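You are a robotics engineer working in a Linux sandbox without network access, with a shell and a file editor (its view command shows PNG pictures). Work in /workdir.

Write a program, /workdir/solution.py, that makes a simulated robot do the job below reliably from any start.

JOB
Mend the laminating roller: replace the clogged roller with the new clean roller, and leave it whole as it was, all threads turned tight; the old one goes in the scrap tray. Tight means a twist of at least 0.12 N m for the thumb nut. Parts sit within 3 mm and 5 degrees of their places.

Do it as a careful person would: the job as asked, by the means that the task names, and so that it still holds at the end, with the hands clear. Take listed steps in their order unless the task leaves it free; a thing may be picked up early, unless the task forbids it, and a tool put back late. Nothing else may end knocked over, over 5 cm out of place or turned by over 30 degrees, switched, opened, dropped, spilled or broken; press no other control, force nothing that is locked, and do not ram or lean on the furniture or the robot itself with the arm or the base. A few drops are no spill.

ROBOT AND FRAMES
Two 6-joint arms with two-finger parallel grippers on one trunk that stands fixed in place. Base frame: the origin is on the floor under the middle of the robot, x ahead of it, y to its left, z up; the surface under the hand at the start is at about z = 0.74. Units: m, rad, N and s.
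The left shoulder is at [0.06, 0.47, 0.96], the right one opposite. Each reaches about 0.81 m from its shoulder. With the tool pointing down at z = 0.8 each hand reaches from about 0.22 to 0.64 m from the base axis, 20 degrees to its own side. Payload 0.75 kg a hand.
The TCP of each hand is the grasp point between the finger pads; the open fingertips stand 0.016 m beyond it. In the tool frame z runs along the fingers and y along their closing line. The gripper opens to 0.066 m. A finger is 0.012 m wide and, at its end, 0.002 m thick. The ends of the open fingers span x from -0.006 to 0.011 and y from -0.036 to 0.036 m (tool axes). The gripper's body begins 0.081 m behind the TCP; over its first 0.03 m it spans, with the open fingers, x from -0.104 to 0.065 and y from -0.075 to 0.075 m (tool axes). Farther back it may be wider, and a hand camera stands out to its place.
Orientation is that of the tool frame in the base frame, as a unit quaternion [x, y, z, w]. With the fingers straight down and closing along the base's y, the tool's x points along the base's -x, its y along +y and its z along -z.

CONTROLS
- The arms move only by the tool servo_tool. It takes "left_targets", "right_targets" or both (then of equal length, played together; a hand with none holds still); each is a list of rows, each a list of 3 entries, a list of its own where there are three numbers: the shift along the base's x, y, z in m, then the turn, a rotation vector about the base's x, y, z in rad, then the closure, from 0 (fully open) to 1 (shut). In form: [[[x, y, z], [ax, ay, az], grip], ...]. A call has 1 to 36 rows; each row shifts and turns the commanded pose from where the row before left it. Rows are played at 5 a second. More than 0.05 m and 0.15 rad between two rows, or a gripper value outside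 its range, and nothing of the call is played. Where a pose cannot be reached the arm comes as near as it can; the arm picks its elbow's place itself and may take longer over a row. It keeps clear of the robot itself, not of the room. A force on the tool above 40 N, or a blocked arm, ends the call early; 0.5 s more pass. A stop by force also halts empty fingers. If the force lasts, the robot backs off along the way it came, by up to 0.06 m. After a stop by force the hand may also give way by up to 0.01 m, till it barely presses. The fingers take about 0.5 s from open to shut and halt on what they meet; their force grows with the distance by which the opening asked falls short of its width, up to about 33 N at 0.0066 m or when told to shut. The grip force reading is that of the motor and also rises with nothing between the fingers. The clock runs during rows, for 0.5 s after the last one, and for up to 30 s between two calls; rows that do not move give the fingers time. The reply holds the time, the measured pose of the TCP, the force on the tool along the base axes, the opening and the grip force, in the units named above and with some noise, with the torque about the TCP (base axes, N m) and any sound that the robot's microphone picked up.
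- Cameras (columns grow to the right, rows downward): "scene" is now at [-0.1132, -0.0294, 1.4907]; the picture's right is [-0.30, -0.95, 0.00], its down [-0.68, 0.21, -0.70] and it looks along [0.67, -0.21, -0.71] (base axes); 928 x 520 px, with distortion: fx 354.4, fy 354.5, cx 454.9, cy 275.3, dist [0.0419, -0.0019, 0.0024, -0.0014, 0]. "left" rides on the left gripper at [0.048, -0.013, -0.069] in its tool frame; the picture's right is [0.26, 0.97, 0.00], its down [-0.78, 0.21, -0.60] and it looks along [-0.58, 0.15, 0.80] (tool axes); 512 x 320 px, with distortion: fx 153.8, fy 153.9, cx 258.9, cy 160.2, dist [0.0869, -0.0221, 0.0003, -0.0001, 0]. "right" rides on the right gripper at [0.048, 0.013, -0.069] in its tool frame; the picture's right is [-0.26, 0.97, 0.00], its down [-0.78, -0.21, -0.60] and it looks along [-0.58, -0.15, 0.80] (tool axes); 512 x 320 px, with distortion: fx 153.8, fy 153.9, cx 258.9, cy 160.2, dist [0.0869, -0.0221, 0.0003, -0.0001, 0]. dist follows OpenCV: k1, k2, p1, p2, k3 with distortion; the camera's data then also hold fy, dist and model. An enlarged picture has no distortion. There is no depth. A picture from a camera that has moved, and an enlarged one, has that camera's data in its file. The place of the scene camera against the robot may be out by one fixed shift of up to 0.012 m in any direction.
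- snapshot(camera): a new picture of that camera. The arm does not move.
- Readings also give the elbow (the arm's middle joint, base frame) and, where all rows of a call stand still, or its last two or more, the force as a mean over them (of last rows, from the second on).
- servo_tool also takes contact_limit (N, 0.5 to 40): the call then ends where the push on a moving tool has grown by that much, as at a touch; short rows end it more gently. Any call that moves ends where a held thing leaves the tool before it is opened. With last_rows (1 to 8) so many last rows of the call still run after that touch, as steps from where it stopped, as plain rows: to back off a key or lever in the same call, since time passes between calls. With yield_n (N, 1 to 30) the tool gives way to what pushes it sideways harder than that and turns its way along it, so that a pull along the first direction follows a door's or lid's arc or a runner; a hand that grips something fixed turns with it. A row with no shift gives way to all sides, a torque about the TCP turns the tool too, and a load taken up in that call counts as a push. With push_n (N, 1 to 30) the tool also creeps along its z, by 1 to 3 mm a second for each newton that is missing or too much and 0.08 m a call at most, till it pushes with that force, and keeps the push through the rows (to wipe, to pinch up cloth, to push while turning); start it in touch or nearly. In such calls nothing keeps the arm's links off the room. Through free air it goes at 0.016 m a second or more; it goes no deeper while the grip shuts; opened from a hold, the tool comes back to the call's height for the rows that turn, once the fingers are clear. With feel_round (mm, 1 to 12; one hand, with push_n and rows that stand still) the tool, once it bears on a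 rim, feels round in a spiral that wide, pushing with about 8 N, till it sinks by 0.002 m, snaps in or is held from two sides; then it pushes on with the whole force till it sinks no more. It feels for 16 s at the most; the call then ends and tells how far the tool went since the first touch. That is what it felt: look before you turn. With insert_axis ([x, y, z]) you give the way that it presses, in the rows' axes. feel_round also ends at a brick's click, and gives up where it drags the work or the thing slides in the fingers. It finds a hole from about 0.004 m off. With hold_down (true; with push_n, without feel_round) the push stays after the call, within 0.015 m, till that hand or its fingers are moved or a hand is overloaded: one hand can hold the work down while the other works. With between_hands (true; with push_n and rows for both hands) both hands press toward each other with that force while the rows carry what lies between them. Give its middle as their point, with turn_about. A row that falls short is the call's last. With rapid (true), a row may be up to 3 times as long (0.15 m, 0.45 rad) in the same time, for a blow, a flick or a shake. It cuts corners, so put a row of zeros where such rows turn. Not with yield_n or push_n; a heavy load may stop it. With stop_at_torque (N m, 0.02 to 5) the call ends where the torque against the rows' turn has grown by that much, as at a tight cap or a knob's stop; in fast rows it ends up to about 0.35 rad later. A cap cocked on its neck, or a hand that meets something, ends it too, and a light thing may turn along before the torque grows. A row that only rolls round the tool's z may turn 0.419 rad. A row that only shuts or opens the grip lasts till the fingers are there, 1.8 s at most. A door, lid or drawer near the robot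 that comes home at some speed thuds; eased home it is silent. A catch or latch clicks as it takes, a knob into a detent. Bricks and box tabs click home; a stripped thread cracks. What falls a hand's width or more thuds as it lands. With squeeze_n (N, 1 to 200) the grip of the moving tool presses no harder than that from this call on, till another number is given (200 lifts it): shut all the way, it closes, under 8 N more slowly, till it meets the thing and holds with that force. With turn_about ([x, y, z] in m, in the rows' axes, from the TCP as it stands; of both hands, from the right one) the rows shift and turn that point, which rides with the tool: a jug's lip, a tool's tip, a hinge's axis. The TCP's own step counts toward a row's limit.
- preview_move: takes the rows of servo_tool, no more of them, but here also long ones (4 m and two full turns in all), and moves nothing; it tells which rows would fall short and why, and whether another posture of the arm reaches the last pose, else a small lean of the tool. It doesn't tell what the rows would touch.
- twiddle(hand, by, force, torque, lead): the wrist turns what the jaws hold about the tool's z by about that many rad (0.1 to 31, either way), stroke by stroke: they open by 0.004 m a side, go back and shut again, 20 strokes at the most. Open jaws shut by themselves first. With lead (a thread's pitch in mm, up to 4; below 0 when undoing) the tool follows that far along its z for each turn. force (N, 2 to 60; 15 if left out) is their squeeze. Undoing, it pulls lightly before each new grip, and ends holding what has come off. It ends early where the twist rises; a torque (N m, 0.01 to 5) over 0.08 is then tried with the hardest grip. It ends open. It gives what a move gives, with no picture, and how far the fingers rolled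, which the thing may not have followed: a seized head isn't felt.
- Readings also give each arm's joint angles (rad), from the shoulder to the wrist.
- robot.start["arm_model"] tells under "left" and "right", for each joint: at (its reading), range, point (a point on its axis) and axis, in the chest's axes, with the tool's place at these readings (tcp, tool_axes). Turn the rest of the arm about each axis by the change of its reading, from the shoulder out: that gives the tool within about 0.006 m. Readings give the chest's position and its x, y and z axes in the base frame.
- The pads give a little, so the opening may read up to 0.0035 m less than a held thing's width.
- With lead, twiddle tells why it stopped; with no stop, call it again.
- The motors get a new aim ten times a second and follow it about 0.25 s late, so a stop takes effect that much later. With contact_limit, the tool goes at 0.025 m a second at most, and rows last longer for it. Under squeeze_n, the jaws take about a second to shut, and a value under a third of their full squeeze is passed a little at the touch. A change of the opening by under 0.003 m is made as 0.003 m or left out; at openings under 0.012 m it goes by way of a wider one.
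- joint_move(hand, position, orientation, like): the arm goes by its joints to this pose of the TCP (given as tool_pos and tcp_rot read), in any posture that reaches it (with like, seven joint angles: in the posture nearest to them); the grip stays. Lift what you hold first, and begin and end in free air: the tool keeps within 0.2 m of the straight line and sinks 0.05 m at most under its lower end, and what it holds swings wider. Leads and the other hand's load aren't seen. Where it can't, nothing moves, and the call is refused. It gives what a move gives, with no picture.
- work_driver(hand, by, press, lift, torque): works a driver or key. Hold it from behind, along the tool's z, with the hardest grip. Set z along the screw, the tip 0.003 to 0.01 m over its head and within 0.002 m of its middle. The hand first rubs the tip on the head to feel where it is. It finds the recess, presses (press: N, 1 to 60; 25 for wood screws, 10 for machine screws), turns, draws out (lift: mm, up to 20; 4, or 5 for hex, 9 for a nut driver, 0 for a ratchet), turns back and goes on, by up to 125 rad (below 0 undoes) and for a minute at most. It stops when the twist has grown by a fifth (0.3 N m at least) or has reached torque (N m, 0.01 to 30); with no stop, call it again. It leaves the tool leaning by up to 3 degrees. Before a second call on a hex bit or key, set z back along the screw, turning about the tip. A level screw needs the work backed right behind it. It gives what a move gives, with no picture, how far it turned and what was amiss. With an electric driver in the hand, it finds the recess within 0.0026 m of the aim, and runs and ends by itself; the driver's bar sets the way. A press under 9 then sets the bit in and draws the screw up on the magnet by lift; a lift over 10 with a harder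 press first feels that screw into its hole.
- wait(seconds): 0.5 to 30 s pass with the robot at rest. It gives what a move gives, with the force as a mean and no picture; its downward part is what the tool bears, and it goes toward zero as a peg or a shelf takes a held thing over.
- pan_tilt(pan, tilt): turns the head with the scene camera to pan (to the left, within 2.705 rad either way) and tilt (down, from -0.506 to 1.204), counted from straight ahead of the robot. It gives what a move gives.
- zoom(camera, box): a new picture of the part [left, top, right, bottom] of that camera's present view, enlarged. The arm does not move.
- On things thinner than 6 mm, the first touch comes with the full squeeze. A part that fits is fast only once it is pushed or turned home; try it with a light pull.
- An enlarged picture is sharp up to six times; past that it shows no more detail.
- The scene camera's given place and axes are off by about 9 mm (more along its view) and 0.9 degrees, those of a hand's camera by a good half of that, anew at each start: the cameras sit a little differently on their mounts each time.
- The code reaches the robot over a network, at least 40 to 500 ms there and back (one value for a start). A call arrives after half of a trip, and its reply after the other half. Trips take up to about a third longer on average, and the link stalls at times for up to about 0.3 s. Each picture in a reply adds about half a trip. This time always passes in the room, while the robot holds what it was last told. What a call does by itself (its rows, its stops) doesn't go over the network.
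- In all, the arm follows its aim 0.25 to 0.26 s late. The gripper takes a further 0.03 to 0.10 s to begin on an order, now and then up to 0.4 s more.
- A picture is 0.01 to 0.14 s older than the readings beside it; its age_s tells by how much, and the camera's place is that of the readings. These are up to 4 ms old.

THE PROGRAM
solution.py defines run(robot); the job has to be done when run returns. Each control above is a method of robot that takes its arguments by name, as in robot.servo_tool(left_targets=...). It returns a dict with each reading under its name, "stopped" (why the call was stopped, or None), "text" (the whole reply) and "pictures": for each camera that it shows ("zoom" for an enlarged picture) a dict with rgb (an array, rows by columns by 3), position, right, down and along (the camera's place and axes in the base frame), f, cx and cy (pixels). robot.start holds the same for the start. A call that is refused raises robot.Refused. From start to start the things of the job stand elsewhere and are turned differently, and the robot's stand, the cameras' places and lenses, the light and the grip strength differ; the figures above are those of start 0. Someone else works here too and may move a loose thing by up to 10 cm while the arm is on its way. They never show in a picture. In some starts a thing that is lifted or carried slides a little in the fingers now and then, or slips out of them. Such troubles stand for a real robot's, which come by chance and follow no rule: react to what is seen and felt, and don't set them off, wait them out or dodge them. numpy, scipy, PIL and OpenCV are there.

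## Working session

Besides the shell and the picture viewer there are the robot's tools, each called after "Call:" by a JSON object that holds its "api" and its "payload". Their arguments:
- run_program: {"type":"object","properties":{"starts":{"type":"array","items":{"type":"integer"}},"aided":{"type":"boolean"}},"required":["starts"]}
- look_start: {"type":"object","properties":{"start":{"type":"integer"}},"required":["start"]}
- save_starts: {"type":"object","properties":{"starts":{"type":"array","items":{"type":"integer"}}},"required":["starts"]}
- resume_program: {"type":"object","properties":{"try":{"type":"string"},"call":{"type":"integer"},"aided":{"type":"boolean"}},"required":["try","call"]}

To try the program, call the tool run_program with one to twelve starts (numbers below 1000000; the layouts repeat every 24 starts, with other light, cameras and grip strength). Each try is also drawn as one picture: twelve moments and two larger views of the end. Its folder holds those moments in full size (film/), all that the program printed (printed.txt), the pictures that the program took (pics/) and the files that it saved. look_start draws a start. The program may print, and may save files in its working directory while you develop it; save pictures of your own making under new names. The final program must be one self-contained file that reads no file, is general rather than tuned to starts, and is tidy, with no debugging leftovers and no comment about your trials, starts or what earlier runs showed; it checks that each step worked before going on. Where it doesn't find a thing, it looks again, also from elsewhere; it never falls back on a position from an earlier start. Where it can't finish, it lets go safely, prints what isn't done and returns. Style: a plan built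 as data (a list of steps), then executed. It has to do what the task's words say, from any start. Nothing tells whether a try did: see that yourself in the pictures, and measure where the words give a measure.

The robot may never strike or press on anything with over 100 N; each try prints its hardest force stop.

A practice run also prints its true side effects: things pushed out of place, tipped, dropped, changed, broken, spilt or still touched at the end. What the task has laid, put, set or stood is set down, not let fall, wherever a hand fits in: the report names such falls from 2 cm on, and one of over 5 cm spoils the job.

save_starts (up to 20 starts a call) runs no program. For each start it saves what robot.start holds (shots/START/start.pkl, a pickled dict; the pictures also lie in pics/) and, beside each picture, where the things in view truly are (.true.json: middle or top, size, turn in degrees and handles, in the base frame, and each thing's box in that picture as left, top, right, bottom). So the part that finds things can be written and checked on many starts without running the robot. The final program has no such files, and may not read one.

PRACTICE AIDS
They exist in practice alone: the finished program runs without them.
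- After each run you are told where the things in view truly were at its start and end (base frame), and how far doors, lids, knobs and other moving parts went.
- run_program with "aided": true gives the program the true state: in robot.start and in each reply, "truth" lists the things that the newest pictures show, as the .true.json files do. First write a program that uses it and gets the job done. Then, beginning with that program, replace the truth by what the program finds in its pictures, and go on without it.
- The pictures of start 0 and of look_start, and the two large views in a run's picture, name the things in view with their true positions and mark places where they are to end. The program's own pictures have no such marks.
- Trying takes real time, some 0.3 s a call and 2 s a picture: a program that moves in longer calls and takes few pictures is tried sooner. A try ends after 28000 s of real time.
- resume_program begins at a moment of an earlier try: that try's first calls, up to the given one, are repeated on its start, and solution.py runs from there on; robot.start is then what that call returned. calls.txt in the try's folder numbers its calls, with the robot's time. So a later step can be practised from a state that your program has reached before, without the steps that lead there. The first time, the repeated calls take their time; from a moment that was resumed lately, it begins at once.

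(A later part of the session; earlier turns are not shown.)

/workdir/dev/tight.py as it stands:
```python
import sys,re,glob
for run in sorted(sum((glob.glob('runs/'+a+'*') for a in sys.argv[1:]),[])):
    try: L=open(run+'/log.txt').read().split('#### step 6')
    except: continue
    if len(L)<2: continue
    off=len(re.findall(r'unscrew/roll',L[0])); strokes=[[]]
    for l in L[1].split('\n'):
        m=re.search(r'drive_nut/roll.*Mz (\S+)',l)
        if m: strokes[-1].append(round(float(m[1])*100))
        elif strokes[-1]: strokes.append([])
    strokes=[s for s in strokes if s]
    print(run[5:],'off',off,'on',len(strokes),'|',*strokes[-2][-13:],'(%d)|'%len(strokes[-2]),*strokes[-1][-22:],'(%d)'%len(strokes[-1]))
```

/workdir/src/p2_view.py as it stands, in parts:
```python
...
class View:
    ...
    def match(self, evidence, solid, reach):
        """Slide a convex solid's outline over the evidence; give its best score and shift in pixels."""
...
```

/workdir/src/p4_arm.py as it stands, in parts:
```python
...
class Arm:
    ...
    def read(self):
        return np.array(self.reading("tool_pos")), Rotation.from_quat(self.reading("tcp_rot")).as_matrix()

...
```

```bash
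cd /workdir; cat src/p2_view.py src/p3_eye.py
```

```text
# ------------------------------------------------------------------- pictures

# Mean and spread of log(R/G), log(G/B) and log brightness, each less the bench's.
COLOURS = {
    "bench": ((0.00, 0.00, -0.10), (0.055, 0.030, 0.25)),
    "brass": ((0.43, 0.74, -0.15), (0.090, 0.220, 0.40)),
    "resin": ((0.40, 0.20, -0.05), (0.085, 0.120, 0.33)),
    "steel": ((0.13, -0.14, 0.00), (0.045, 0.040, 0.28)),
    "paper": ((0.15, -0.15, 0.60), (0.030, 0.030, 0.10)),
    "tray": ((0.20, -0.17, -0.58), (0.045, 0.050, 0.16)),
    "red": ((0.88, 0.03, -0.10), (0.170, 0.100, 0.35)),
    "blue": ((-0.10, -0.42, -0.40), (0.070, 0.090, 0.35)),
}


def log_colour(rgb, blur):
    r, g, b = cv2.split(np.log(cv2.GaussianBlur(rgb.astype(np.float32), (0, 0), blur) + 8))
    return cv2.merge([r - g, g - b, (r + g + b) / 3])


def bench_colour(rgb):
    """The colour of the green bench in this camera, which sets its white balance."""
    pixels = log_colour(rgb, 1.5).reshape(-1, 3)
    green = pixels[(pixels[:, 1] - pixels[:, 0] > 0.16) & (pixels[:, 0] < 0.02) & (pixels[:, 1] > 0.04)]
    if len(green) < 0.03 * len(pixels):
        raise Trouble("the bench is not in view")
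    return np.median(green, 0)


def cylinder(part, length, radius=RADIUS):
    """Corners of a cylinder that hangs from the part's top."""
    u, v = across(part.axis)
    angles = np.linspace(0, 2 * np.pi, 20, endpoint=False)[:, None]
    ring = part.top + radius * (np.cos(angles) * u + np.sin(angles) * v)
    return np.vstack([ring, ring - length * part.axis])


def block(middle, yaw, size):
    """Corners of a box that stands on the bench."""
    corners = grid([-0.5, 0.5], [-0.5, 0.5], [0, 1]) * size
    return at_height(middle, TABLE) + corners @ turn_z(yaw).T


class View:
    """An undistorted picture with the place and axes of its camera."""

    def __init__(self, picture, place, axes, bench=None):
        self.rgb, self.f = picture["rgb"], picture["f"]
        self.centre = np.array([picture["cx"], picture["cy"]])
        self.place, self.axes, self.bench = place, axes, bench
        self.hidden = np.zeros(self.rgb.shape[:2], np.uint8)
        self.classes = None
        self.soften(1.0)

    def soften(self, blur, vivid=0):
        """Prepare the image for finding edges; vivid stresses colour over shading."""
        image = cv2.GaussianBlur(np.sqrt(self.rgb.astype(np.float32) / 255 + 0.01), (0, 0), blur)
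        self.image = (image + vivid * (image - image.mean(2, keepdims=True))) * blur

    def project(self, points):
        d = (np.asarray(points) - self.place) @ self.axes.T
        return self.centre + self.f * d[..., :2] / np.maximum(d[..., 2:], 0.005)

    def ray(self, pixel):
        return unit(np.r_[(pixel - self.centre) / self.f, 1] @ self.axes)

    def on_level(self, pixel, z):
        ray = self.ray(pixel)
        return self.place + ray * (z - self.place[2]) / ray[2]

    def scale(self, point):
        """Pixels to the metre at this point."""
        return self.f / ((point - self.place) @ self.axes[2])

    def shows(self, pixels):
        size = np.array(self.rgb.shape[1::-1])
        inside = np.all((pixels > 3) & (pixels < size - 4), -1)
        return inside & (self.sample(self.hidden, pixels) == 0)

    def hide(self, points, margin=0):
        hull = cv2.convexHull(np.clip(self.project(points), -2e4, 2e4).astype(np.int32))
        cv2.fillConvexPoly(self.hidden, hull, 1)
        cv2.polylines(self.hidden, [hull], True, 1, max(1, int(2 * margin)))

    @staticmethod
    def sample(image, pixels):
        flat = pixels.reshape(len(pixels), -1, 2).astype(np.float32)
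        values = cv2.remap(image, flat, None, cv2.INTER_LINEAR, borderMode=cv2.BORDER_REPLICATE)
        return values.reshape(pixels.shape[:-1] + image.shape[2:])

    def evidence(self, *colours, unsure=()):
        """Per pixel: 1 where it has one of these colours, -1 where another, 0 where hidden or unsure."""
        if self.classes is None:
            colour = log_colour(self.rgb, 1.5) - self.bench
            weights = {name: np.exp(-0.5 * (((colour - np.float32(mean)) / np.float32(spread)) ** 2).sum(2))
                       for name, (mean, spread) in COLOURS.items()}
            weights["other"] = np.full(self.hidden.shape, 1e-3, np.float32)
            total = sum(weights.values())
            self.classes = {name: weight / total for name, weight in weights.items()}
        share = sum(self.classes[name] for name in 2 * colours + unsure)
        return ((share - 1) * (self.hidden == 0)).astype(np.float32)

    def match(self, evidence, solid, reach):
        """Slide a convex solid's outline over the evidence; give its best score and shift in pixels."""
        pixels = self.project(solid)
        rim = int(np.clip(0.005 * self.scale(solid.mean(0)), 4, 40))
        corner = np.floor(pixels.min(0)) - rim
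        size = np.ceil(pixels.max(0) - corner).astype(int) + rim + 1
        if size.max() > 1500:
            return -1.0, np.zeros(2)
        hull = cv2.convexHull(np.round((pixels - corner) * 16).astype(np.int32))
        inside = cv2.fillConvexPoly(np.zeros(size[::-1], np.float32), hull, 1, shift=4)
        around = cv2.polylines(inside.copy(), [hull], True, 1, 2 * rim, shift=4) - inside
        window = cv2.warpAffine(evidence, np.c_[np.eye(2), reach - corner], tuple(map(int, size + 2 * reach)))
        scores = cv2.matchTemplate(window, 0.65 * inside / inside.sum() - 0.35 * around / around.sum(), cv2.TM_CCORR)
        _, best, _, where = cv2.minMaxLoc(scores)
        return best, np.array(where) - reach

    def edges(self, pixels, normals, reach, keep=3):
        """The strongest edges across an outline: their offsets along the normals, and their strengths."""
        steps, along = np.arange(-reach - 2, reach + 3.0), np.arange(-3, 4.0)
        tangents = np.c_[-normals[:, 1], normals[:, 0]]
        patch = (pixels[:, None, None] + steps[None, :, None, None] * normals[:, None, None]
                 + along[None, None, :, None] * tangents[:, None, None])
        profile = self.sample(self.image, patch).mean(2)
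        slope = norm(profile[:, 2:] - profile[:, :-2], axis=2)
        before, here, after = slope[:, :-2], slope[:, 1:-1], slope[:, 2:]
        peaks = np.where((here >= before) & (here > after), here, 0)
        offsets = steps[2:-2] + np.clip(0.5 * (before - after) / np.minimum(before - 2 * here + after, -1e-9), -1, 1)
        order = np.argsort(-peaks, 1)[:, :keep]
        return np.take_along_axis(offsets, order, 1), np.take_along_axis(peaks, order, 1)

    def normals(self, points, tangents):
        pixels = self.project(points)
        d = self.project(points + 1e-4 * tangents) - pixels
        d /= norm(d, axis=1, keepdims=True) + 1e-12
        return pixels, np.c_[d[:, 1], -d[:, 0]]


# --------------------------------------------------------------- hand cameras

HAND_PICTURE, HAND_FOCAL, HAND_CENTRE = np.array([512, 320]), 153.8, np.array([258.9, 160.2])
# Corners of a finger's outline in the tool frame, with y counted from its pad.
FINGER = np.array([[13.15, 12.06, -9], [8.8, 0.21, 14.89], [-1.27, -0.13, 13.96], [-9.51, 2.16, -9]]) / 1000

REACHES = (0.0035, 0.002, 0.001, 0.0005)    # how far from an outline its edges are sought, round by round

# A part's looks: its colours, the length that has them, and the lines of its outline.
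# A line is its kind, its radius, its depths under the top face and its number of points.
Looks = namedtuple("Looks", "colours length lines")
NUT_LINES = [("top", 0.012, 0, 0, 60), ("hole", 0.0037, 0, 0, 24)]
ROLLER_LINES = [("top", RADIUS, 0, 0, 60), ("side", RADIUS, 0.002, 0.073, 40), ("bottom", RADIUS, 0.075, 0, 60)]
LOOKS = {NUT: Looks(("brass",), 0.008, NUT_LINES),
         OLD: Looks(("resin",), ROLLER_LENGTH, ROLLER_LINES),
         NEW: Looks(("steel",), ROLLER_LENGTH, ROLLER_LINES)}
NUT_ON_ROLLER = Looks(("brass", "resin"), 0.09,
                      NUT_LINES + [("side", RADIUS, 0.017, 0.088, 30), ("bottom", RADIUS, 0.09, 0, 50)])


def outline(lines, part, eye):
    """Points and tangents of a turned part's outline, and which of them show from the eye."""
    rise = (eye - part.top) @ part.axis
    toward = eye - part.top - rise * part.axis
    distance, u = norm(toward), unit(toward)
    v = np.cross(part.axis, u)
    points, tangents, visible = [], [], []
    for kind, radius, depth, end, count in lines:
        limb = np.arccos(min(radius / distance, 0.99))
        t = (np.arange(count)[:, None] + 0.5) / count
        if kind == "side":
            for sign in (1, -1):
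                rim = radius * (np.cos(limb) * u + sign * np.sin(limb) * v)
                points.append(part.top + rim - (depth + (end - depth) * t) * part.axis)
                tangents.append(np.tile(-sign * part.axis, (count, 1)))
                visible.append(np.full(count, distance > radius))
            continue
        angle = 2 * np.pi * t - np.pi
        points.append(below_top(part, depth) + radius * (np.cos(angle) * u + np.sin(angle) * v))
        tangents.append(np.cos(angle) * v - np.sin(angle) * u)
        near, above = np.abs(angle[:, 0]) < 0.97 * limb, (rise + depth) / distance
        visible.append({"top": near | (above > 0.1), "bottom": near | (above < -0.1),
                        "hole": np.full(count, above > 0.3)}[kind])
    return np.vstack(points), np.vstack(tangents), np.concatenate(visible)


def robust_fit(misses, weights, x, spread, scale):
    """Minimise misses(x), damping those beyond scale, with x drawn toward zero by its spread."""
    for _ in range(4):
        r = misses(x)
        slope = np.stack([(misses(x + step) - r) / 1e-6 for step in 1e-6 * np.eye(len(x))], 1)
        w = weights / (1 + (r / scale) ** 2)
        prior = 4 / np.asarray(spread) ** 2
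        x = x - np.linalg.solve(slope.T @ (slope * w[:, None]) + np.diag(prior), slope.T @ (r * w) + prior * x)
    return x


def fit_outline(views, lines, guess, reaches, lean):
    """Draw a part's outline onto the edges in the views; give the part and the share of edges that agree."""
    u, v = across(guess.axis)
    middle = 0.5 * max(line[2] for line in lines)

    def part(x):
        axis = unit(guess.axis + x[3] * u + x[4] * v)
        return Part(below_top(guess, middle) + x[:3] + middle * axis, axis)

    def misses(x):
        points = outline(lines, part(x), views[0].place)[0]
        return np.concatenate([((edge - view.project(points)) * normal).sum(1)
                               for view, (edge, normal) in zip(views, found)])

    x = np.zeros(5)
    for reach in reaches:
        points, tangents, visible = outline(lines, part(x), views[0].place)
        found, weights, shown = [], [], []
        for view in views:
            width = max(2, round(reach * view.scale(below_top(guess, middle))))
            view.soften(max(1.0, width / 4), vivid=3)
            pixels, normals = view.normals(points, tangents)
            offsets, strengths = view.edges(pixels, normals, width)
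            pick = np.arange(len(pixels)), np.argmax(np.minimum(strengths, 0.12) / (1 + 2 * (offsets / width) ** 2), 1)
            found.append((pixels + offsets[pick][:, None] * normals, normals))
            shown.append(visible & view.shows(pixels))
            weights.append(shown[-1] * np.clip(strengths[pick] / 0.05, 0, 1) * (strengths[pick] > 0.012))
        weights = np.concatenate(weights)
        x = robust_fit(misses, weights, x, [0.02] * 3 + [lean] * 2, max(width / 4, 0.8))
    agree = (np.abs(misses(x)) < max(1.5, 0.6 * width)) & (weights > 0.4)
    return part(x), agree.sum() / max(np.concatenate(shown).sum(), 20)


def finger_outline(side, width):
    corners = (FINGER + [0, width / 2, 0]) * [1, side, 1]
    points, tangents = [], []
    for a, b, count in zip(corners, corners[1:], (20, 12, 20)):
        points.append(a + (b - a) * (np.arange(count)[:, None] + 0.5) / count)
        tangents.append(np.tile(-side * unit(b - a), (count, 1)))
    return np.vstack(points), np.vstack(tangents)


class Eye:
    """The camera on one hand.  It measures parts in that hand's tool frame."""

    def __init__(self, link, hand):
        self.link, self.hand = link, hand
        s = 1 if hand == "right" else -1
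        self.place = np.array([0.0479, s * 0.0127, -0.0696])
        self.axes = Rotation.from_matrix([[-s * 0.2559, 0.9667, 0], [-0.7758, -s * 0.2053, -0.5967],
                                          [-0.5768, -s * 0.1527, 0.8025]]).as_matrix()
        self.bench = None
        self.trust = 0.0        # the share of the fingers' outlines that the mount accounts for

    def width(self):
        return self.link.state[self.hand + "_gripper_width"]

    def view(self, points, margin=0.0, most=6):
        """An enlarged picture that takes in these points with a margin around them."""
        d = (np.atleast_2d(points) - self.place) @ self.axes.T
        depth = np.maximum(d[:, 2:], 0.02)
        flat = np.vstack([(d[:, :2] + step * margin) / depth for step in grid([-1, 1], [-1, 1])])
        r2 = np.minimum((flat ** 2).sum(1, keepdims=True), 3.5)
        pixels = np.clip(HAND_CENTRE + HAND_FOCAL * flat * (1 + 0.0869 * r2 - 0.0221 * r2 ** 2), 0, HAND_PICTURE)
        return View(self.link.zoom(self.hand, pixels, HAND_PICTURE, most), self.place, self.axes, self.bench)

    def without_fingers(self, view):
        stretched = FINGER[[1, 1, 2, 2]] + 2.4 * (FINGER - FINGER[[1, 1, 2, 2]])
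        for side in (-1, 1):
            solid = np.vstack([stretched, stretched + [0, 0.06, 0]]) + [0, self.width() / 2, 0]
            view.hide(solid * [1, side, 1], view.f / 120)
        return view

    def calibrate(self):
        """Find how the camera sits on its mount, from the outlines of the open fingers."""
        if self.bench is None:
            self.bench = bench_colour(self.link("snapshot", camera=self.hand)["pictures"][self.hand]["rgb"])
        width = self.width()
        views = [self.view([0.003, side * width / 2, 0.004], most=4) for side in (-1, 1)]
        outlines = [finger_outline(side, width) for side in (-1, 1)]
        shifts, places = grid(span(70, 2.0), span(70, 2.0)), grid(*[span(0.014, 0.0005)] * 3)
        scores = -20 * (places ** 2).sum(1)
        for view, (points, tangents) in zip(views, outlines):
            pixels, normals = view.normals(points, tangents)
            tried = pixels[None] + shifts[:, None]
            step = view.sample(view.image, tried + 3 * normals) - view.sample(view.image, tried - 3 * normals)
            table = np.clip(step.mean(2), -0.08, 0.08).mean(1).reshape(71, 71)
            cells = (view.project(points[26] - places) - view.project(points[26]) + 70) / 2
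            scores += map_coordinates(table, cells.T, order=1)

        def mount(x):
            for view in views:
                view.place, view.axes = self.place + x[:3], self.axes @ turn(x[3:])

        def misses(x):
            mount(x)
            return np.concatenate([((edge - view.project(points)) * normal).sum(1)
                                   for view, (points, _), (edge, normal) in zip(views, outlines, found)])

        x = np.r_[places[np.argmax(scores)], 0, 0, 0]
        for reach in (7, 4, 3):
            mount(x)
            found, weights = [], []
            for view, line in zip(views, outlines):
                pixels, normals = view.normals(*line)
                offsets, strengths = view.edges(pixels, normals, reach, keep=1)
                found.append((pixels + offsets * normals, normals))
                weights.append((strengths[:, 0] > 0.012) & view.shows(pixels))
            weights = np.concatenate(weights)
            x = robust_fit(misses, weights, x, [1] * 3 + [0.006] * 3, 0.7)
        agree = np.mean((np.abs(misses(x)) < 1) & weights)
        if agree > max(self.trust, 0.7):
            self.place, self.axes, self.trust = views[0].place, views[0].axes, agree

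    def measure(self, looks, guess, doubt, lean=0.1, swings=((0, 0, 0),), fine=False):
        """The part near the guess, or None.  It may be off by doubt, lean by lean and be turned by the swings."""
        colours, length, lines = looks
        view = self.without_fingers(self.view(cylinder(guess, length), doubt + 0.004, most=4))
        evidence, middle = view.evidence(*colours, unsure=("tray", "other")), below_top(guess, length / 2)
        starts = []
        for nearer, swing in product(span(doubt / 2, max(doubt / 6, 0.002)), swings):
            centre, axis = middle + nearer * unit(self.place - middle), turn(swing) @ guess.axis
            solid = cylinder(Part(centre + axis * length / 2, axis), length)
            score, shift = view.match(evidence, solid, int(doubt * view.scale(centre)))
            centre = self.place + view.ray(view.project(centre) + shift) * norm(centre - self.place)
            starts.append((score, Part(centre + axis * length / 2, axis)))
        starts.sort(key=lambda start: -start[0])
        merit, part = 0.72, None
        for count, start in enumerate([guess] + [start for _, start in starts[:30:3]]):
            if count > 3 and merit > 1:
                break
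            for reaches in (REACHES, REACHES[2:]):
                fit, agree = fit_outline([view], lines, start, reaches, lean)
                colour = view.match(evidence, cylinder(fit, length), 1)[0]
                if colour > 0 and agree + 0.4 * colour > merit and norm(fit.top - guess.top) < 2 * doubt + 0.02:
                    merit, part = agree + 0.4 * colour, fit
        if part and fine:
            ends = [self.view(cylinder(Part(below_top(part, depth), part.axis), 0.012), 0.003)
                    for depth in (0, length - 0.012)]
            part = fit_outline([self.without_fingers(end) for end in ends] + [view], lines, part, REACHES[2:], lean)[0]
        return part
```

```bash
cd /workdir; cat src/p5_room.py src/p6_planner.py src/debug.py
```

```text
# ------------------------------------------------------------------ the bench

Box = namedtuple("Box", "middle yaw size")      # stands on the bench; size is length, width, height
STAND = np.array([0.070, 0.060, 0.012])
LEAFLET_LEAN = 0.36                             # how far the leaflet recedes for each metre of height
LEAFLET_TOP = 1.01
CELLS = grid(np.arange(0.15, 0.8, 0.01), span(0.55, 0.01), [TABLE])


def standing(place, length, floor=TABLE):
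    return Part(at_height(place, floor + length), Z)


def lying(middle, yaw, length, floor=TABLE):
    return Part(at_height(middle, floor + RADIUS) + heading(yaw) * length / 2, heading(yaw))


class Room:
    """Where things are on the bench, as the scene camera shows them."""

    def __init__(self):
        self.axle = self.handle = self.leaflet = self.tray = self.stand = None
        self.parts = {}                                 # name -> Part, for those not in a hand
        self.mounted = set()                            # those that are on the axle
        self.green = np.zeros(len(CELLS), bool)         # cells last seen as bare bench
        self.bench = np.empty((0, 1, 2), np.float32)    # the bench's outline
        self.shunned = []                               # places where setting down has failed
        self.view = None

    def search(self, evidence, shape, width, yaws=(0,), allowed=lambda place: True):
        """The best score, place and yaw of the solid shape(place, yaw) in the evidence."""
        view = self.view
        level_z = shape(np.zeros(3), 0).mean(0)[2]
        pixels = int(width * view.scale(view.on_level(np.array(view.hidden.shape[::-1]) / 2, level_z)))
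        blobs = cv2.blur(evidence, (pixels, pixels)) - 0.5 * cv2.blur(evidence, (3 * pixels, 3 * pixels))
        best, tried = (-1.0, None, 0.0), 0
        for _ in range(40):
            _, peak, _, seed = cv2.minMaxLoc(blobs)
            if peak < 0 or tried == 6:
                break
            cv2.circle(blobs, seed, pixels, -2, -1)
            place = view.on_level(np.array(seed), level_z)
            if not allowed(place):
                continue
            tried += 1
            step = np.pi / len(yaws)
            options = yaws
            for reach in (int(0.04 * view.scale(place)), 8, 4):
                (score, shift), yaw = max(((view.match(evidence, shape(place, a), reach), a) for a in options),
                                          key=lambda found: found[0][0])
                place = view.on_level(view.project(place) + shift, level_z)
                step /= 3
                options = yaw + span(2 * step, step) if len(yaws) > 1 else yaws
            if score > best[0] and allowed(place):
                best = (score, place, yaw)
        return best

    def find_frame(self):
        """Find the axle by the clogged roller and its nut, and the way the handle runs from it."""
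        view = self.view
        brass = view.evidence("brass")

        def has_nut(place):
            return view.match(brass, cylinder(standing(place, NUT_TOP - TABLE), 0.01), 25)[0] > 0.4

        score, place, _ = self.search(view.evidence("resin", "brass"),
                                      lambda p, _: cylinder(standing(p, NUT_TOP - TABLE), NUT_TOP - SEAT), 0.024)
        if score < 0.5 or not has_nut(place):
            raise Trouble("the laminating roller is not in view")
        self.axle = at_height(place, 0)
        red = view.evidence("red")
        self.handle = max(span(np.pi, 0.03), key=lambda a: view.match(
            red, cylinder(Part(self.axle + 0.19 * heading(a) + 0.802 * Z, heading(a)), 0.115), 2)[0])
        self.mount(NUT)
        self.mount(OLD)

    def find_leaflet(self):
        """Find the foot line of the leaflet, which stands behind the work."""
        view = self.view
        paper = view.evidence("paper")
        lines = grid(self.axle[0] + np.arange(0.06, 0.35, 0.003), span(0.4, 0.02))
        normals = np.array([heading(a) for a in lines[:, 1]])
        feet = np.c_[lines[:, 0], np.full(len(lines), self.axle[1]), np.full(len(lines), TABLE)]
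        points = feet[:, None] + span(0.15, 0.005)[None, :, None] * np.cross(Z, normals)[:, None]
        scores = sum(view.sample(paper, view.project(points + d * normals[:, None])).mean(1) * np.sign(d)
                     for d in (-0.03, -0.015, -0.004, 0.004, 0.015, 0.03)) / 6
        best = np.argmax(scores)
        if scores[best] > 0.35:
            self.leaflet = (feet[best], normals[best])

    def find_bench(self):
        view = self.view
        pixels = view.project(CELLS)
        bare = view.sample(cv2.erode(view.evidence("bench"), np.ones((5, 5))), pixels) > 0
        self.green = np.where(view.shows(pixels), bare, self.green)
        corners = CELLS[self.green][:, None, :2].astype(np.float32)
        self.bench = cv2.convexHull(np.vstack([self.bench, corners]))

    def left_edge(self):
        return self.bench[..., 1].max()

    def on_bench(self, place):
        if self.leaflet and (place - self.leaflet[0]) @ self.leaflet[1] > 0:
            return False
        return cv2.pointPolygonTest(self.bench, (float(place[0]), float(place[1])), True) > -0.01

    def in_tray(self, place):
        return self.tray is not None and all(
            np.abs(turn_z(-self.tray.yaw) @ (place - self.tray.middle))[:2] < TRAY[:2] / 2 - 0.005)

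    def find_box(self, colour, size, width):
        score, place, yaw = self.search(self.view.evidence(colour), lambda p, a: block(p, a, size), width,
                                        np.arange(12) * np.pi / 12, self.on_bench)
        return Box(at_height(place, TABLE), yaw, size) if score > 0.4 else None

    def shows_bore(self, part):
        """How plainly a dark hole shows in the middle of the part's top, from 0 to 1."""
        centres = part.top + grid(span(0.004, 0.001), span(0.003, 0.001), [0])
        ring = np.array([np.zeros(3)] + [0.007 * heading(a) for a in np.arange(8) * np.pi / 4])
        shades = self.view.sample(self.view.image, self.view.project(centres[:, None] + ring)).mean(2)
        return np.clip((np.percentile(shades[:, 1:], 25, axis=1) - shades[:, 0]).max() / 0.1, 0, 1)

    def find_part(self, name):
        """A loose part, standing or lying, or None."""
        colour, length = KINDS[name]
        evidence = self.view.evidence(colour)
        score, place, _ = self.search(evidence, lambda p, _: cylinder(standing(p, length), length), 0.02,
                                      allowed=self.on_bench)
        up = standing(place, length) if score > 0.4 else None
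        if name == NUT:
            return up
        flat, middle, yaw = self.search(evidence, lambda p, a: cylinder(lying(p, a, length), length), 0.02,
                                        np.arange(12) * np.pi / 12, self.on_bench)
        if up and score + 0.2 * self.shows_bore(up) > flat + 0.1:
            return up
        return lying(middle, yaw, length) if flat > 0.4 else up

    def on_axle(self, name):
        """Whether the picture shows this part on the axle."""
        colour, length = KINDS[name]
        seat = self.seat(name)
        return self.view.match(self.view.evidence(colour), cylinder(seat, length),
                               int(0.008 * self.view.scale(seat.top)))[0] > 0.5

    def seat(self, name):
        return Part(self.axle + NUT_TOP * Z, Z) if name == NUT else standing(self.axle, ROLLER_LENGTH, SEAT)

    def mount(self, name):
        self.mounted.add(name)
        self.parts[name] = self.seat(name)

    def forget(self, name):
        self.mounted.discard(name)
        self.parts.pop(name, None)

    def shift(self, by):
        self.axle = self.axle + by
        self.bench = self.bench + by[:2].astype(np.float32)
        self.parts = {name: moved(part, by) for name, part in self.parts.items()}
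        self.leaflet = self.leaflet and (self.leaflet[0] + by, self.leaflet[1])
        self.tray, self.stand = (box and box._replace(middle=box.middle + by) for box in (self.tray, self.stand))

    def update(self, view, held=None):
        """Take in a new picture.  What it does not show keeps its last place; the names seen are returned."""
        self.view = view
        if self.axle is None:
            self.find_frame()
        self.find_bench()
        self.find_leaflet()
        for name in self.mounted:
            view.hide(cylinder(self.parts[name], KINDS[name].length), 2)
        self.tray = self.find_box("tray", TRAY, 0.09) or self.tray
        self.stand = self.find_box("resin", STAND, 0.05) or self.stand
        if self.stand:
            view.hide(block(*self.stand), 2)
        seen = set(self.mounted)
        for name in set(KINDS) - self.mounted - {held}:
            part = self.find_part(name)
            if part:
                self.parts[name] = part
                seen.add(name)
        return seen


# ------------------------------------------------------------------- planning

def lattice(x, y, z):
    """Points all over the faces of a box given in millimetres."""
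    axes = [np.linspace(a, b, int((b - a) / 16) + 2) for a, b in (x, y, z)]
    points = grid(*axes)
    return points[np.any((points == points.min(0)) | (points == points.max(0)), 1)] / 1000


def finger_points():
    sections = [(15, -1, 9, 2), (3, -5, 11, 7), (-10, -9, 15, 13), (-25, -14, 20, 17), (-42, -20, 25, 22),
                (-60, -25, 31, 22)]
    return np.array([[x, side * (24 + y), z] for z, back, front, thick in sections
                     for x, y, side in product((back, front), (0, thick), (-1, 1))]) / 1000


FINGER_POINTS = finger_points()
BODY_POINTS = np.vstack([lattice((-33, 33), (-76, 76), (-108, -78)), lattice((44, 67), (-24, 24), (-98, -74)),
                         lattice((-112, -60), (-22, 22), (-143, -102)), lattice((-35, 35), (-35, 35), (-235, -108))])
HAND_POINTS = np.vstack([FINGER_POINTS, BODY_POINTS])
# Wire, handle and vice as boxes, in mm from the axle: along the handle, across it, and their height.
FRAME = [(0, 46, -3, 3, 21), (41, 76, -3, 3, 67), (75, 190, -12, 12, 75), (108, 162, -28, 30, 80),
         (110, 162, -50, 0, 66), (92, 176, -62, 50, 16), (120, 150, -85, 0, 42), (95, 185, -82, -70, 40)]
DECK = Box(np.zeros(3), 0, (0.34, 1.3, 0.095))      # the robot's own, which carries its arms
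TRANSIT = 0.93      # the TCP's least height between two places of work

Stance = namedtuple("Stance", "score pos rot part")
NUT_HOLD = Part(np.array([0.001, 0, 0.004]), -Z)


def roller_hold(tilt, tip=0.002, depth=0.030):
    """A roller gripped at this depth under its top, with its axis at this angle to the fingers."""
    axis = np.array([-np.sin(tilt), 0, -np.cos(tilt)])
    return Part(np.array([0.002, 0, tip]) + depth * axis, axis)


STANDING_HOLDS = [roller_hold(tilt) for tilt in (0.6, 0.45, 0.75, 0.9)]
CRAMPED_HOLDS = [roller_hold(tilt, 0.008, 0.016) for tilt in (0.1, 0.35, 0.6, 0.85, 1.05)]
LYING_HOLDS = [roller_hold(tilt, 0.008, 0.018) for tilt in (1.05, 1.2, 0.9)]
LYING_HOLDS += [roller_hold(tilt, 0.011, depth) for tilt in (1.2, 1.4, 1.6, 1.8) for depth in (0.015, 0.037, 0.06)]
NUT_HOLDS = [NUT_HOLD] + [Part(np.array([0.004, 0, 0.012]) + 0.008 * hold.axis, hold.axis) for hold in STANDING_HOLDS]


def holds_for(name, part):
    return NUT_HOLDS if name == NUT else STANDING_HOLDS + CRAMPED_HOLDS if is_standing(part) else LYING_HOLDS


def alike(hold, other, slant):
    return hold.axis @ other.axis > np.cos(slant) and norm(hold.top - other.top) < 0.004 + 0.04 * slant


def is_standing(part):
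    return abs(part.axis[2]) > 0.7


def frame(axis, side):
    side = unit(side - (side @ axis) * axis)
    return np.c_[axis, side, np.cross(axis, side)]


def pose_for(hold, part, side):
    """The tool pose in which the held part lies on this one, with the jaws closing along side."""
    rot = frame(part.axis, side) @ frame(hold.axis, Y).T
    return part.top - rot @ hold.top, rot


def way_out(rot):
    """From a grip to the place where the hand waits and looks."""
    return 0.035 * Z - rot[:, 2] * (0.015 + 0.045 * min(norm(rot[:2, 2]), 0.56))


class Space:
    """The solid things on the bench, for keeping the hand clear of them."""

    def __init__(self, room, without=(), at_axle=False):
        boxes = [DECK]
        for start, end, right, left, top in FRAME if at_axle else FRAME + [(-13, 13, -13, 13, 120)]:
            middle = room.axle + turn_z(room.handle) @ [start + end, right + left, 0] / 2000
            boxes.append(Box(middle, room.handle, np.array([end - start, left - right, top]) / 1000))
        if room.tray:
            middle, yaw, size = room.tray
            for wall in ([1, 0, 0], [-1, 0, 0], [0, 1, 0], [0, -1, 0]):
                boxes.append(Box(middle + turn_z(yaw) @ (wall * size / 2), yaw, np.where(wall, 0.004, size)))
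        if room.stand:
            boxes += [room.stand, Box(room.stand.middle, 0, (0.008, 0.008, 0.031))]
        for name, part in room.parts.items():
            if name not in without and name not in room.mounted:
                length = KINDS[name].length
                size = (0.025, 0.025, length + 0.004) if is_standing(part) else (length, 0.025, 0.028)
                boxes.append(Box(below_top(part, length / 2), np.arctan2(part.axis[1], part.axis[0]), size))
        # Whatever stands beyond the bench's left edge is taken to be as tall as a tool chest.
        boxes.append(Box(np.array([room.axle[0] + 0.35, room.left_edge() + 0.34, 0]), 0, (1.0, 0.6, 0.23)))
        self.middles = np.array([box.middle[:2] for box in boxes])
        self.turns = np.array([turn_z(box.yaw)[:2, :2] for box in boxes])
        self.sizes = np.array([box.size for box in boxes])
        self.leaflet = room.leaflet

    def distances(self, points):
        local = np.abs((points[None, :, :2] - self.middles[:, None]) @ self.turns) - self.sizes[:, None, :2] / 2
        over = points[None, :, 2] - TABLE - self.sizes[:, 2:]
        nearest = np.sqrt((np.maximum(local, 0) ** 2).sum(2) + np.maximum(over, 0) ** 2).min(0)
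        if self.leaflet:
            ahead = (self.leaflet[0] - points) @ self.leaflet[1] + LEAFLET_LEAN * (points[:, 2] - TABLE)
            nearest = np.minimum(nearest, np.maximum(ahead, points[:, 2] - LEAFLET_TOP))
        return nearest

    def clearance(self, pos, rot):
        points = pos + HAND_POINTS @ rot.T
        heights = points[:, 2] - TABLE
        heights[:len(FINGER_POINTS)] *= 6       # fingertips have to come close to the bench
        return min(self.distances(points).min(), heights.min())

    def rate(self, hand, pos, rot, lift=0.0):
        """How good a pose is for gripping or setting down, or None where it will not do."""
        waiting = pos + way_out(rot)
        stretch = max(norm(wrist(hand, p, rot)) for p in (pos, pos + lift * Z))
        q = inverse(hand, pos, rot)
        if stretch > WRIST_REACH - 0.006 or abs(q[3]) > 1.7 or not 0.35 < q[4] < 1.95 or abs(q[5]) > 2.7:
            return None
        room = min(self.clearance(p, rot) for p in (pos, waiting, at_height(waiting, TRANSIT)))
        if room < 0.003:
            return None
        return (2 * min(room / 0.025, 1) - 0.6 * q[3] ** 2 - 0.1 * q[5] ** 2
                - 25 * max(stretch - 0.57, 0) - 2 * max(0.6 - q[4], 0))

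    def stance(self, hand, hold, parts, lift=0.0):
        """The best tool pose that puts the held part on one of these, or None."""
        found = []
        for rank, part in enumerate(parts):
            if is_standing(part):
                sides = [heading(a) for a in np.arange(32) * np.pi / 16]
            else:
                flat = unit(np.cross(Z, part.axis))
                sides = [turn(part.axis * a) @ flat * sign for a in (0, 0.15, -0.15, 0.28, -0.28) for sign in (1, -1)]
            for side in sides:
                pos, rot = pose_for(hold, part, side)
                score = self.rate(hand, pos, rot, lift) if rot[2, 2] < 0 else None
                if score is not None:
                    found.append(Stance(score - 0.03 * rank - 3 * abs(side[2]), pos, rot, part))
        return max(found, key=lambda stance: stance.score, default=None)


def ends_of(name, part):
    """The ways in which a part can be taken: a lying roller has two ends that may become its top."""
    if is_standing(part):
        return [part]
    return [part, Part(below_top(part, KINDS[name].length), -part.axis)]


def free_spots(room, name, side):
    """Places where a part can stand on bare bench, those in front of the axle first."""
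    green = room.green.reshape(len(np.unique(CELLS[:, 0])), -1).astype(np.uint8)
    spots = CELLS.reshape(*green.shape, 3)[::2, ::2][cv2.erode(green, np.ones((7, 7)))[::2, ::2] > 0]
    spots = spots[Space(room, without=[name]).distances(spots) > 0.045]
    for place in room.shunned:
        spots = spots[norm(level(spots - place), axis=1) > 0.04]
    order = np.argsort(norm(level(spots - room.axle) - [-0.1, 0.03 * side, 0], axis=1))
    return [standing(spot, KINDS[name].length) for spot in spots[order[:60]]]


def tray_spots(room, upright):
    """Places in the tray for a roller, standing or lying, the middle first."""
    middle, yaw, _ = room.tray
    steps = [(0, 0), (0.02, 0), (-0.02, 0), (0, 0.012), (0, -0.012)]
    if upright:
        return [standing(middle + turn_z(yaw) @ [x, y, 0], ROLLER_LENGTH, TRAY_FLOOR) for x, y in steps]
    return [lying(middle, yaw + a, ROLLER_LENGTH, TRAY_FLOOR) for a in (0, np.pi, 0.4, -0.4, np.pi + 0.4, np.pi - 0.4)]




# ======================================================================= DEBUG
import pickle as _pk, time as _time, traceback as _tb, sys as _sys
np.set_printoptions(precision=1, suppress=True, linewidth=200)
_S = dict(calls=0, fits=0, log=None, job=None)
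def _log(*a):
    if _S['log'] is None: _S['log'] = open('log.txt', 'w')
    print(*a, file=_S['log'], flush=True)
def _say(*a):
    print(*a); _log('##', *a)
_call = Link.__call__
def _c(self, control, **k):
    r = _call(self, control, **k); _S['calls'] += 1
    h = 'left' if 'left_targets' in k else 'right' if 'right_targets' in k else k.get('hand')
    if h:
        f = [x.name for x in _tb.extract_stack()[:-1] if x.name not in ('play', 'play_joints', 'follow', '_w', '<lambda>')][-2:]
        _log(_S['calls'], '%.0f' % r['clock'], h[0], '/'.join(f), np.array(r[h+'_tool_pos'])*1000, 'F', r[h+'_ft_force'], 'Mz', r[h+'_moment'][2], 'w', r[h+'_gripper_width'], r['stopped'] or '',
             [l for l in r['text'].split('\n') if any(w in l for w in ('sound', 'heard', 'crack', 'thud', 'click'))] or '')
    return r
Link.__call__ = _c
_meas = Eye.measure; _view = Eye.view; _fit = fit_outline
def _v(self, *a, **k):
    v = _view(self, *a, **k); _S.setdefault('views', []).append(v); return v
Eye.view = _v
def fit_outline(*a):
    r = _fit(*a); _S.setdefault('agree', {})[r[0].top.tobytes()] = r[1]; return r
def _m(self, looks, guess, doubt, **k):
    _S['views'] = []; _S['agree'] = {}; r = _meas(self, looks, guess, doubt, **k); _S['fits'] += 1; n = _S['fits']
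    _pk.dump(dict(pics=[dict(rgb=v.rgb, f=v.f, cx=v.centre[0], cy=v.centre[1]) for v in _S['views']], place=self.place, axes=self.axes, bench=self.bench, hand=self.hand,
                  width=self.width(), colours=looks.colours, guess=tuple(guess), doubt=doubt, k=k, r=r and tuple(r)), open(f'fit{n:03d}.pkl', 'wb'))
    _log('  fit', n, looks.colours, 'off', r and (r.top-guess.top)*1000, 'top', r and r.top*1000, 'axis', r and r.axis*57.3, 'foot', r and below_top(r, .075 if looks.length > .01 else .014)*1000, 'agree %.2f' % (_S['agree'].get(r.top.tobytes(), 0) if r else 0))
    return r
Eye.measure = _m
_cal = Eye.calibrate
def _k(self):
    _cal(self); _log('  calib', self.hand, '%.2f' % self.trust, self.place*1000)
Eye.calibrate = _k
_upd = Room.update
def _u(self, view, held=None):
    _S['looks'] = _S.get('looks', 0)+1
    _pk.dump(dict(rgb=view.rgb, f=view.f, cx=view.centre[0], cy=view.centre[1], place=view.place, axes=view.axes, bench=view.bench, hidden=view.hidden.copy()), open(f"look{_S['looks']:02d}.pkl", 'wb'))
    r = _upd(self, view, held)
    _log('  look', _S['looks'], 'axle', self.axle[:2]*1000, 'tray', self.tray and self.tray.middle[:2]*1000, 'stand', self.stand and self.stand.middle[:2]*1000,
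         {n[:5]+('' if n in r else '?'): (below_top(p, KINDS[n].length/2)*1000).round().tolist() for n, p in self.parts.items() if n not in self.mounted})
    return r
Room.update = _u
def _wrap(name, show):
    f = getattr(Job, name)
    def _w(self, *a, **k):
        _log('>', name); r = f(self, *a, **k); m = show(self, a, r)
        if m: _log('  <', name, *m)
        return r
    setattr(Job, name, _w)
_wrap('sight', lambda s, a, r: r and (r.top*1000, 'lean', a[0].lean*57.3))
_wrap('feel_down', lambda s, a, r: ('aim', a[1]*1000, 'touch', None if r is None else (r-a[1])*1000, 'end', (a[0].pose()[0]-a[1])*1000))
_wrap('lower', lambda s, a, r: ('above %.1f' % (r*1000),))
_wrap('grip', lambda s, a, r: (a[0].hand, a[1], 'tilt %.2f' % np.arcsin(-a[2].axis[0]), 'score %.2f' % a[3].score, 'q', a[0].joints()*57.3, 'offset', a[0].offset*1000))
_fd = Job.feel_down
def _f(self, *a): _S['hops'] = _S.get('hops', 0)+1; return _fd(self, *a)
Job.feel_down = _f
_feed = Job.feed
def _fe(self, arm, tip, side, depth):
    _S['hops'] = 0; _feed(self, arm, tip, side, depth)
    _say('  fed', arm.load, 'hops', _S['hops'], 'foot-tip', (below_top(moved(arm.hold, *arm.pose()), KINDS[arm.load].length)-tip)*1000)
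Job.feed = _fe
def attempt(action, job):
    try:
        action(job); return True
    except Trouble as t:
        _say('TROUBLE in', action.__name__, 'call', _S['calls'], ':', t); return False
def run(robot):
    t0 = _time.time(); first = 0
    if RESUME:
        d = _pk.load(open('/workdir/runs/%s/step%d.pkl' % RESUME, 'rb')); first = RESUME[1]
        job = _thaw(d['job']); job.link.robot = robot; _S['calls'] = d['calls']
    else: job = Job(robot)
    for index, (title, action) in list(enumerate(PLAN))[first:]:
        job.link.robot = None; _pk.dump(dict(job=_freeze(job), calls=_S['calls']), open(f'step{index}.pkl', 'wb')); job.link.robot = robot
        _log('#### step', index, title, 'call', _S['calls'])
        if index == STOP: return
        try: ok = carry_out(action, job)
        except Exception: _say(_tb.format_exc()); return
        if not ok:
            attempt(Job.give_up, job); _say('NOT DONE', title); return
    _say('DONE', 'calls', _S['calls'], 'sim %.0f' % job.link.state['clock'], 'real %.0f' % (_time.time()-t0))
import io as _io
class _P(_pk.Pickler):
    def persistent_id(self, o):
        return o.__name__ if isinstance(o, type) and globals().get(o.__name__) is o and o.__module__ == Job.__module__ else None
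class _U(_pk.Unpickler):
    def persistent_load(self, n): return globals()[n]
def _freeze(o):
    b = _io.BytesIO(); _P(b).dump(o); return b.getvalue()
def _thaw(b): return _U(_io.BytesIO(b)).load()
```

```bash
cd /workdir; cat > dev/pull.py <<'E'
import sys,glob,re
for d in sorted(glob.glob(f'/workdir/runs/{sys.argv[1]}_*')):
    L=open(d+'/log.txt').read().split('\n'); out=[]; z0=None
    for l in L:
        m=re.match(r'(\d+) \d+ [lr] (\S+) \[\s*(\S+)\s+(\S+)\s+(\S+?)\s*\] F \[(.*?)\]',l)
        if not m: continue
        z=float(m[5]); fz=float(m[6].split(',')[2])
        if m[2]=='unscrew/roll': z0=z; out.append([])
        if m[2]=='unscrew/push': out[-1].append('%.1f(%.0f)'%(z-z0,fz))
    print(d[-8:],' | '.join(' '.join(o) for o in out))
E
python dev/pull.py 027; python dev/pull.py 026; python dev/tight.py 027
```

```text
_start50 0.3(-18) 0.2(1) | 0.3(-16) 0.2(1) | 1.5(-19) 1.4(0) | 0.4(-16) 0.3(0) | 0.7(-18) 0.6(2) | 0.9(-17) 0.8(-0) | 0.5(-20) 0.4(0) | 5.3(-2) 11.4(-2)
_start52 0.3(-14) 0.1(5) | 0.2(-17) 0.2(1) | 1.1(-15) 1.0(-1) | 2.1(-20) 1.9(1) | 0.5(-18) 0.3(0) | 0.6(-16) 0.5(-1) | 0.4(-18) 0.2(3) | 8.3(-2) 12.4(-3)
_start54 0.4(-16) 0.2(3) | 0.4(-17) 0.1(3) | 1.1(-14) 0.8(2) | 0.5(-16) 0.3(2) | 0.3(-16) 0.0(2) | 0.6(-20) 0.3(2) | 0.9(-16) 0.6(2) | 10.3(-2) 17.6(-2)
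_start55 0.3(-19) 0.1(-0) | 0.3(-18) 0.1(1) | 0.8(-20) 0.5(0) | 1.2(-17) 1.1(3) | 0.3(-15) 0.1(2) | 0.2(-17) 0.0(3) | 1.2(-17) 1.0(2) | 5.3(-2) 10.0(-2) 9.6(-1) 3.5(2) |  |  | 5.2(-3) 13.8(-3)
_start57 0.4(-16) 0.2(4) | 0.2(-16) 0.0(4) | 1.6(-18) 1.4(2) | 0.5(-18) 0.3(2) | 1.1(-15) 0.9(2) | 0.2(-14) 0.0(3) | 1.3(-17) 1.1(2) | 9.5(-2) 15.0(-2)
_start58 0.2(-16) 0.1(0) | 0.9(-18) 0.8(2) | 0.2(-17) 0.1(1) | 0.9(-14) 0.8(1) | 0.9(-14) 0.7(2) | 0.4(-14) 0.2(4) | 0.7(-15) 0.6(0) | 8.0(-3) 12.7(-3)
_start64 0.3(-17) 0.1(2) | 0.2(-15) 0.1(2) | 0.2(-12) 0.0(3) | 1.3(-16) 1.2(3) | 0.9(-16) 0.7(4) | 1.3(-12) 1.1(3) | 0.5(-15) 0.3(1) | 6.7(-4) 12.8(-3)
_start67 1.3(-17) 1.1(1) | 1.6(-18) 1.4(1) | 0.7(-16) 0.5(0) | 2.0(-18) 1.7(1) | 2.0(-18) 1.7(2) | 0.7(-18) 0.4(2) | 1.2(-16) 1.0(-0) | 5.7(-3) 11.8(-3)
_start68 0.3(-18) 0.1(1) | 0.5(-16) 0.3(0) | 0.4(-15) 0.2(4) | 0.3(-14) 0.1(5) | 0.3(-14) 0.1(5) | 0.4(-16) 0.1(4) | 0.3(-17) 0.1(1) | 4.4(-2) 3.3(5) | 5.7(-2) 11.8(-1)
_start70 0.4(-16) 0.1(2) | 0.4(-14) 0.1(5) | 0.4(-15) 0.1(5) | 0.5(-17) 0.1(3) | 0.5(-14) 0.1(4) | 0.5(-15) 0.1(4) | 0.5(-12) 0.2(4) | 10.0(-2) 25.1(-1)
_start48 1.0(-18) 0.8(1) | 0.4(-17) 0.3(1) | 0.3(-16) 0.2(2) | 0.2(-16) 0.1(2) | 0.2(-16) 0.0(2) | 0.7(-17) 0.6(2) | 1.1(-16) 0.9(2) | 5.2(-3) 11.1(-3)
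_start56 0.3(-12) 0.0(1) | 1.3(-19) 1.0(2) | 0.4(-17) 0.1(2) | 0.4(-13) 0.1(2) | 0.4(-11) 0.1(1) | 0.4(-17) 0.1(4) | 0.3(-14) 0.0(4) | 11.7(-1) 21.1(-2)
_start57 0.2(-15) 0.0(2) | 0.5(-15) 0.3(4) | 1.7(-19) 1.5(1) | 1.3(-18) 1.1(0) | 0.2(-14) 0.1(5) | 2.9(-19) 2.7(0) | 1.2(-18) 1.1(2) | 12.9(-1) 15.0(-1)
_start63 0.3(-16) 0.1(0) | 0.3(-17) 0.1(1) | 0.5(-17) 0.3(3) | 0.4(-16) 0.2(3) | 0.5(-13) 0.3(0) | 1.6(-18) 1.3(3) | 0.3(-18) 0.1(3) | 4.4(-3) 1.6(3) | 12.0(-2) 17.0(-1)
_start66 0.3(-15) 0.0(2) | 0.3(-12) 0.1(3) | 1.1(-16) 0.9(-1) | 0.4(-12) 0.2(-0) | 1.1(-18) 0.8(0) | 0.9(-17) 0.6(2) | 1.0(-13) 0.7(-0) | 10.2(-2) 20.1(-2)
_start68 0.4(-18) 0.1(1) | 0.4(-18) 0.1(1) | 0.3(-19) 0.1(1) | 0.4(-18) 0.1(1) | 0.4(-18) 0.2(0) | 1.2(-17) 0.9(2) | 0.5(-18) 0.3(1) | 5.5(-2) 14.9(-3)
027_start50 off 8 on 9 | 7 8 11 16 19 19 23 17 18 23 26 26 32 (14)| 27 32 (2)
027_start52 off 8 on 9 | 2 9 8 15 18 22 24 26 25 24 23 24 31 (13)| 31 (1)
027_start54 off 8 on 9 | 9 6 8 12 27 29 (6)| 32 (1)
027_start55 off 11 on 10 | 8 9 6 5 7 19 23 26 24 20 16 12 28 (16)| 13 22 30 (3)
027_start57 off 8 on 9 | 10 7 3 5 5 6 18 20 22 24 27 24 35 (23)| 26 41 (2)
027_start58 off 8 on 10 | 20 24 18 24 29 (5)| 23 22 19 14 19 34 (6)
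027_start64 off 8 on 9 | 2 9 11 24 25 27 32 (7)| 36 (1)
027_start67 off 8 on 9 | 9 8 5 14 16 21 21 20 14 12 26 26 35 (15)| 32 (1)
027_start68 off 9 on 9 | 7 5 6 17 19 21 23 19 18 22 23 24 34 (26)| 38 (1)
027_start70 off 8 on 9 | 6 8 7 11 10 12 26 15 14 17 21 26 28 (13)| 40 (1)
```

```bash
cd /workdir; for s in 50 64 67; do echo == $s; grep -n -B9 -A3 "TROUBLE.*\(slip\|left\)" runs/027_start$s/log.txt | cut -c1-230 | head -30; done
```

```text
== 50
294-243 426 l grip/move [328.6 192.5 763.1] F [-0.5, 1.7, 0.2] Mz 0.0 w 0.0474  
295-> sight
296-  fit 33 ('brass',) off [ 0.3  0.2 -0.3] top [-1.9 -2.7  6.9] axis [  0.7   1.5 -57.3] foot [-2.1 -3.  20.9] agree 0.92
297-  < sight [328.7 189.3 756.2] lean [-0.4 -1.5  0. ]
298-245 428 l grip/settle [329.6 188.3 762.2] F [-0.8, 0.7, -1.0] Mz 0.06 w 0.0474  
299-246 430 l grip/settle [329.3 188.6 761. ] F [-2.0, 1.4, 0.0] Mz -0.01 w 0.0474  
300-247 431 l grip/jaws [329.  189.  761.2] F [-2.7, 1.6, 0.2] Mz 0.03 w 0.0222  
301-  < grip left thumb nut tilt 0.00 score 1.44 q [-46.3  30.  109.8   0.   42.  -12.7] offset [0.  0.  2.2]
302-248 433 l pick/move [328.9 189.7 811.7] F [0.1, -0.8, -3.7] Mz 0.05 w 0.0 stopped in row 6 (left hand): the held thing left the tool; the commanded pose is now the measured one 
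303:## TROUBLE in screw_nut_on call 248 : the thumb nut slipped out of the fingers
304-249 435 l let_go/jaws [328.9 189.7 811.9] F [0.6, -0.3, 0.0] Mz 0.02 w 0.0477  
305-250 437 l let_go/move [331.7 188.  869.7] F [-2.1, 1.3, -1.2] Mz 0.02 w 0.0477  
306-251 440 l travel/move [332.7 186.4 969.3] F [0.1, 0.0, -0.9] Mz 0.05 w 0.0477  
== 64
352-> sight
353-  fit 36 ('brass',) off [-0.  -0.   0.4] top [2. 1. 9.] axis [  2.3  -2.6 -57.2] foot [ 1.5  1.7 22.9] agree 0.80
354-  < sight [ 310.7 -130.5  756.1] lean [1.5 0.8 0. ]
355-299 474 r grip/settle [ 310.7 -130.5  762.7] F [0.0, -1.4, -0.6] Mz 0.03 w 0.0474  
356-300 475 r grip/settle [ 311.6 -127.8  762. ] F [0.4, 0.2, -1.5] Mz 0.06 w 0.0474  
357-301 476 r grip/settle [ 310.4 -130.1  760.7] F [0.3, -0.4, -0.1] Mz 0.11 w 0.0474  
358-302 478 r grip/jaws [ 310.8 -130.5  760.8] F [-0.2, -0.1, -0.9] Mz 0.01 w 0.0227  
359-  < grip right thumb nut tilt 0.00 score 1.42 q [ 54.3  32.9 104.   -2.4  42.  -22.4] offset [0.  0.  2.1]
360-303 480 r pick/move [ 310.1 -132.5  809.6] F [0.5, -0.3, 0.1] Mz 0.05 w 0.0 stopped in row 7 (right hand): the held thing left the tool; the commanded pose is now the measured one 
361:## TROUBLE in screw_nut_on call 303 : the thumb nut slipped out of the fingers
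362-304 482 r let_go/jaws [ 310.2 -132.6  809.6] F [0.8, 0.3, 0.0] Mz 0.01 w 0.0477  
363-305 484 r let_go/move [ 313.7 -129.3  866.6] F [1.1, 1.4, 0.1] Mz 0.02 w 0.0477  
364-306 486 r travel/move [ 312.9 -129.2  929.1] F [-0.7, -1.0, -2.0] Mz 0.0 w 0.0477  
== 67
109-86 164 r unscrew/roll [ 472.6 -132.8  870.6] F [-0.7, 1.7, -1.0] Mz -0.02 w 0.0224  
110-87 166 r unscrew/push [ 470.1 -134.6  876.3] F [-0.1, 0.1, -3.3] Mz -0.03 w 0.0224  
111-88 168 r unscrew/push [ 471.  -134.3  882.4] F [-0.8, 0.3, -3.3] Mz -0.04 w 0.0224  
112-89 170 r unscrew/move [ 471.3 -134.   909.7] F [0.6, 0.1, -1.3] Mz -0.01 w 0.0224  
113-  fit 13 ('brass',) off [-2.  -0.3  6.2] top [-1.  -0.3 10.2] axis [ -6.4   2.8 -56.9] foot [ 0.6 -1.  24.1] agree 0.92
114-  look 2 axle [ 473.8 -132.7] tray [402.1 -14.6] stand [564.4 -14. ] {'clean': [495.0, -75.0, 778.0]}
115-92 174 r travel/move [ 470.9 -134.3  932.4] F [-3.8, -3.3, -2.0] Mz -0.02 w 0.0224  
116-93 181 r travel/move [ 370.9 -151.1  934.4] F [1.4, 2.3, 1.0] Mz 0.01 w 0.0221  
117-94 183 r travel/move [ 368.8 -154.9  821.7] F [1.6, 1.6, 1.2] Mz -0.02 w 0.0 stopped in row 8 (right hand): the held thing left the tool; the commanded pose is now the measured one ['heard: thud']
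118:## TROUBLE in take_nut_off call 94 : the thumb nut slipped out of the fingers
119-95 185 r let_go/jaws [ 368.8 -154.8  821.6] F [0.2, 0.3, -0.4] Mz 0.01 w 0.0479  
120-96 187 r let_go/move [ 370.7 -158.7  883.9] F [-3.2, -2.5, -0.4] Mz 0.0 w 0.0479  
121-97 189 r travel/move [ 371.5 -156.9  929.4] F [-0.5, -1.0, -1.5] Mz 0.04 w 0.0479  
```

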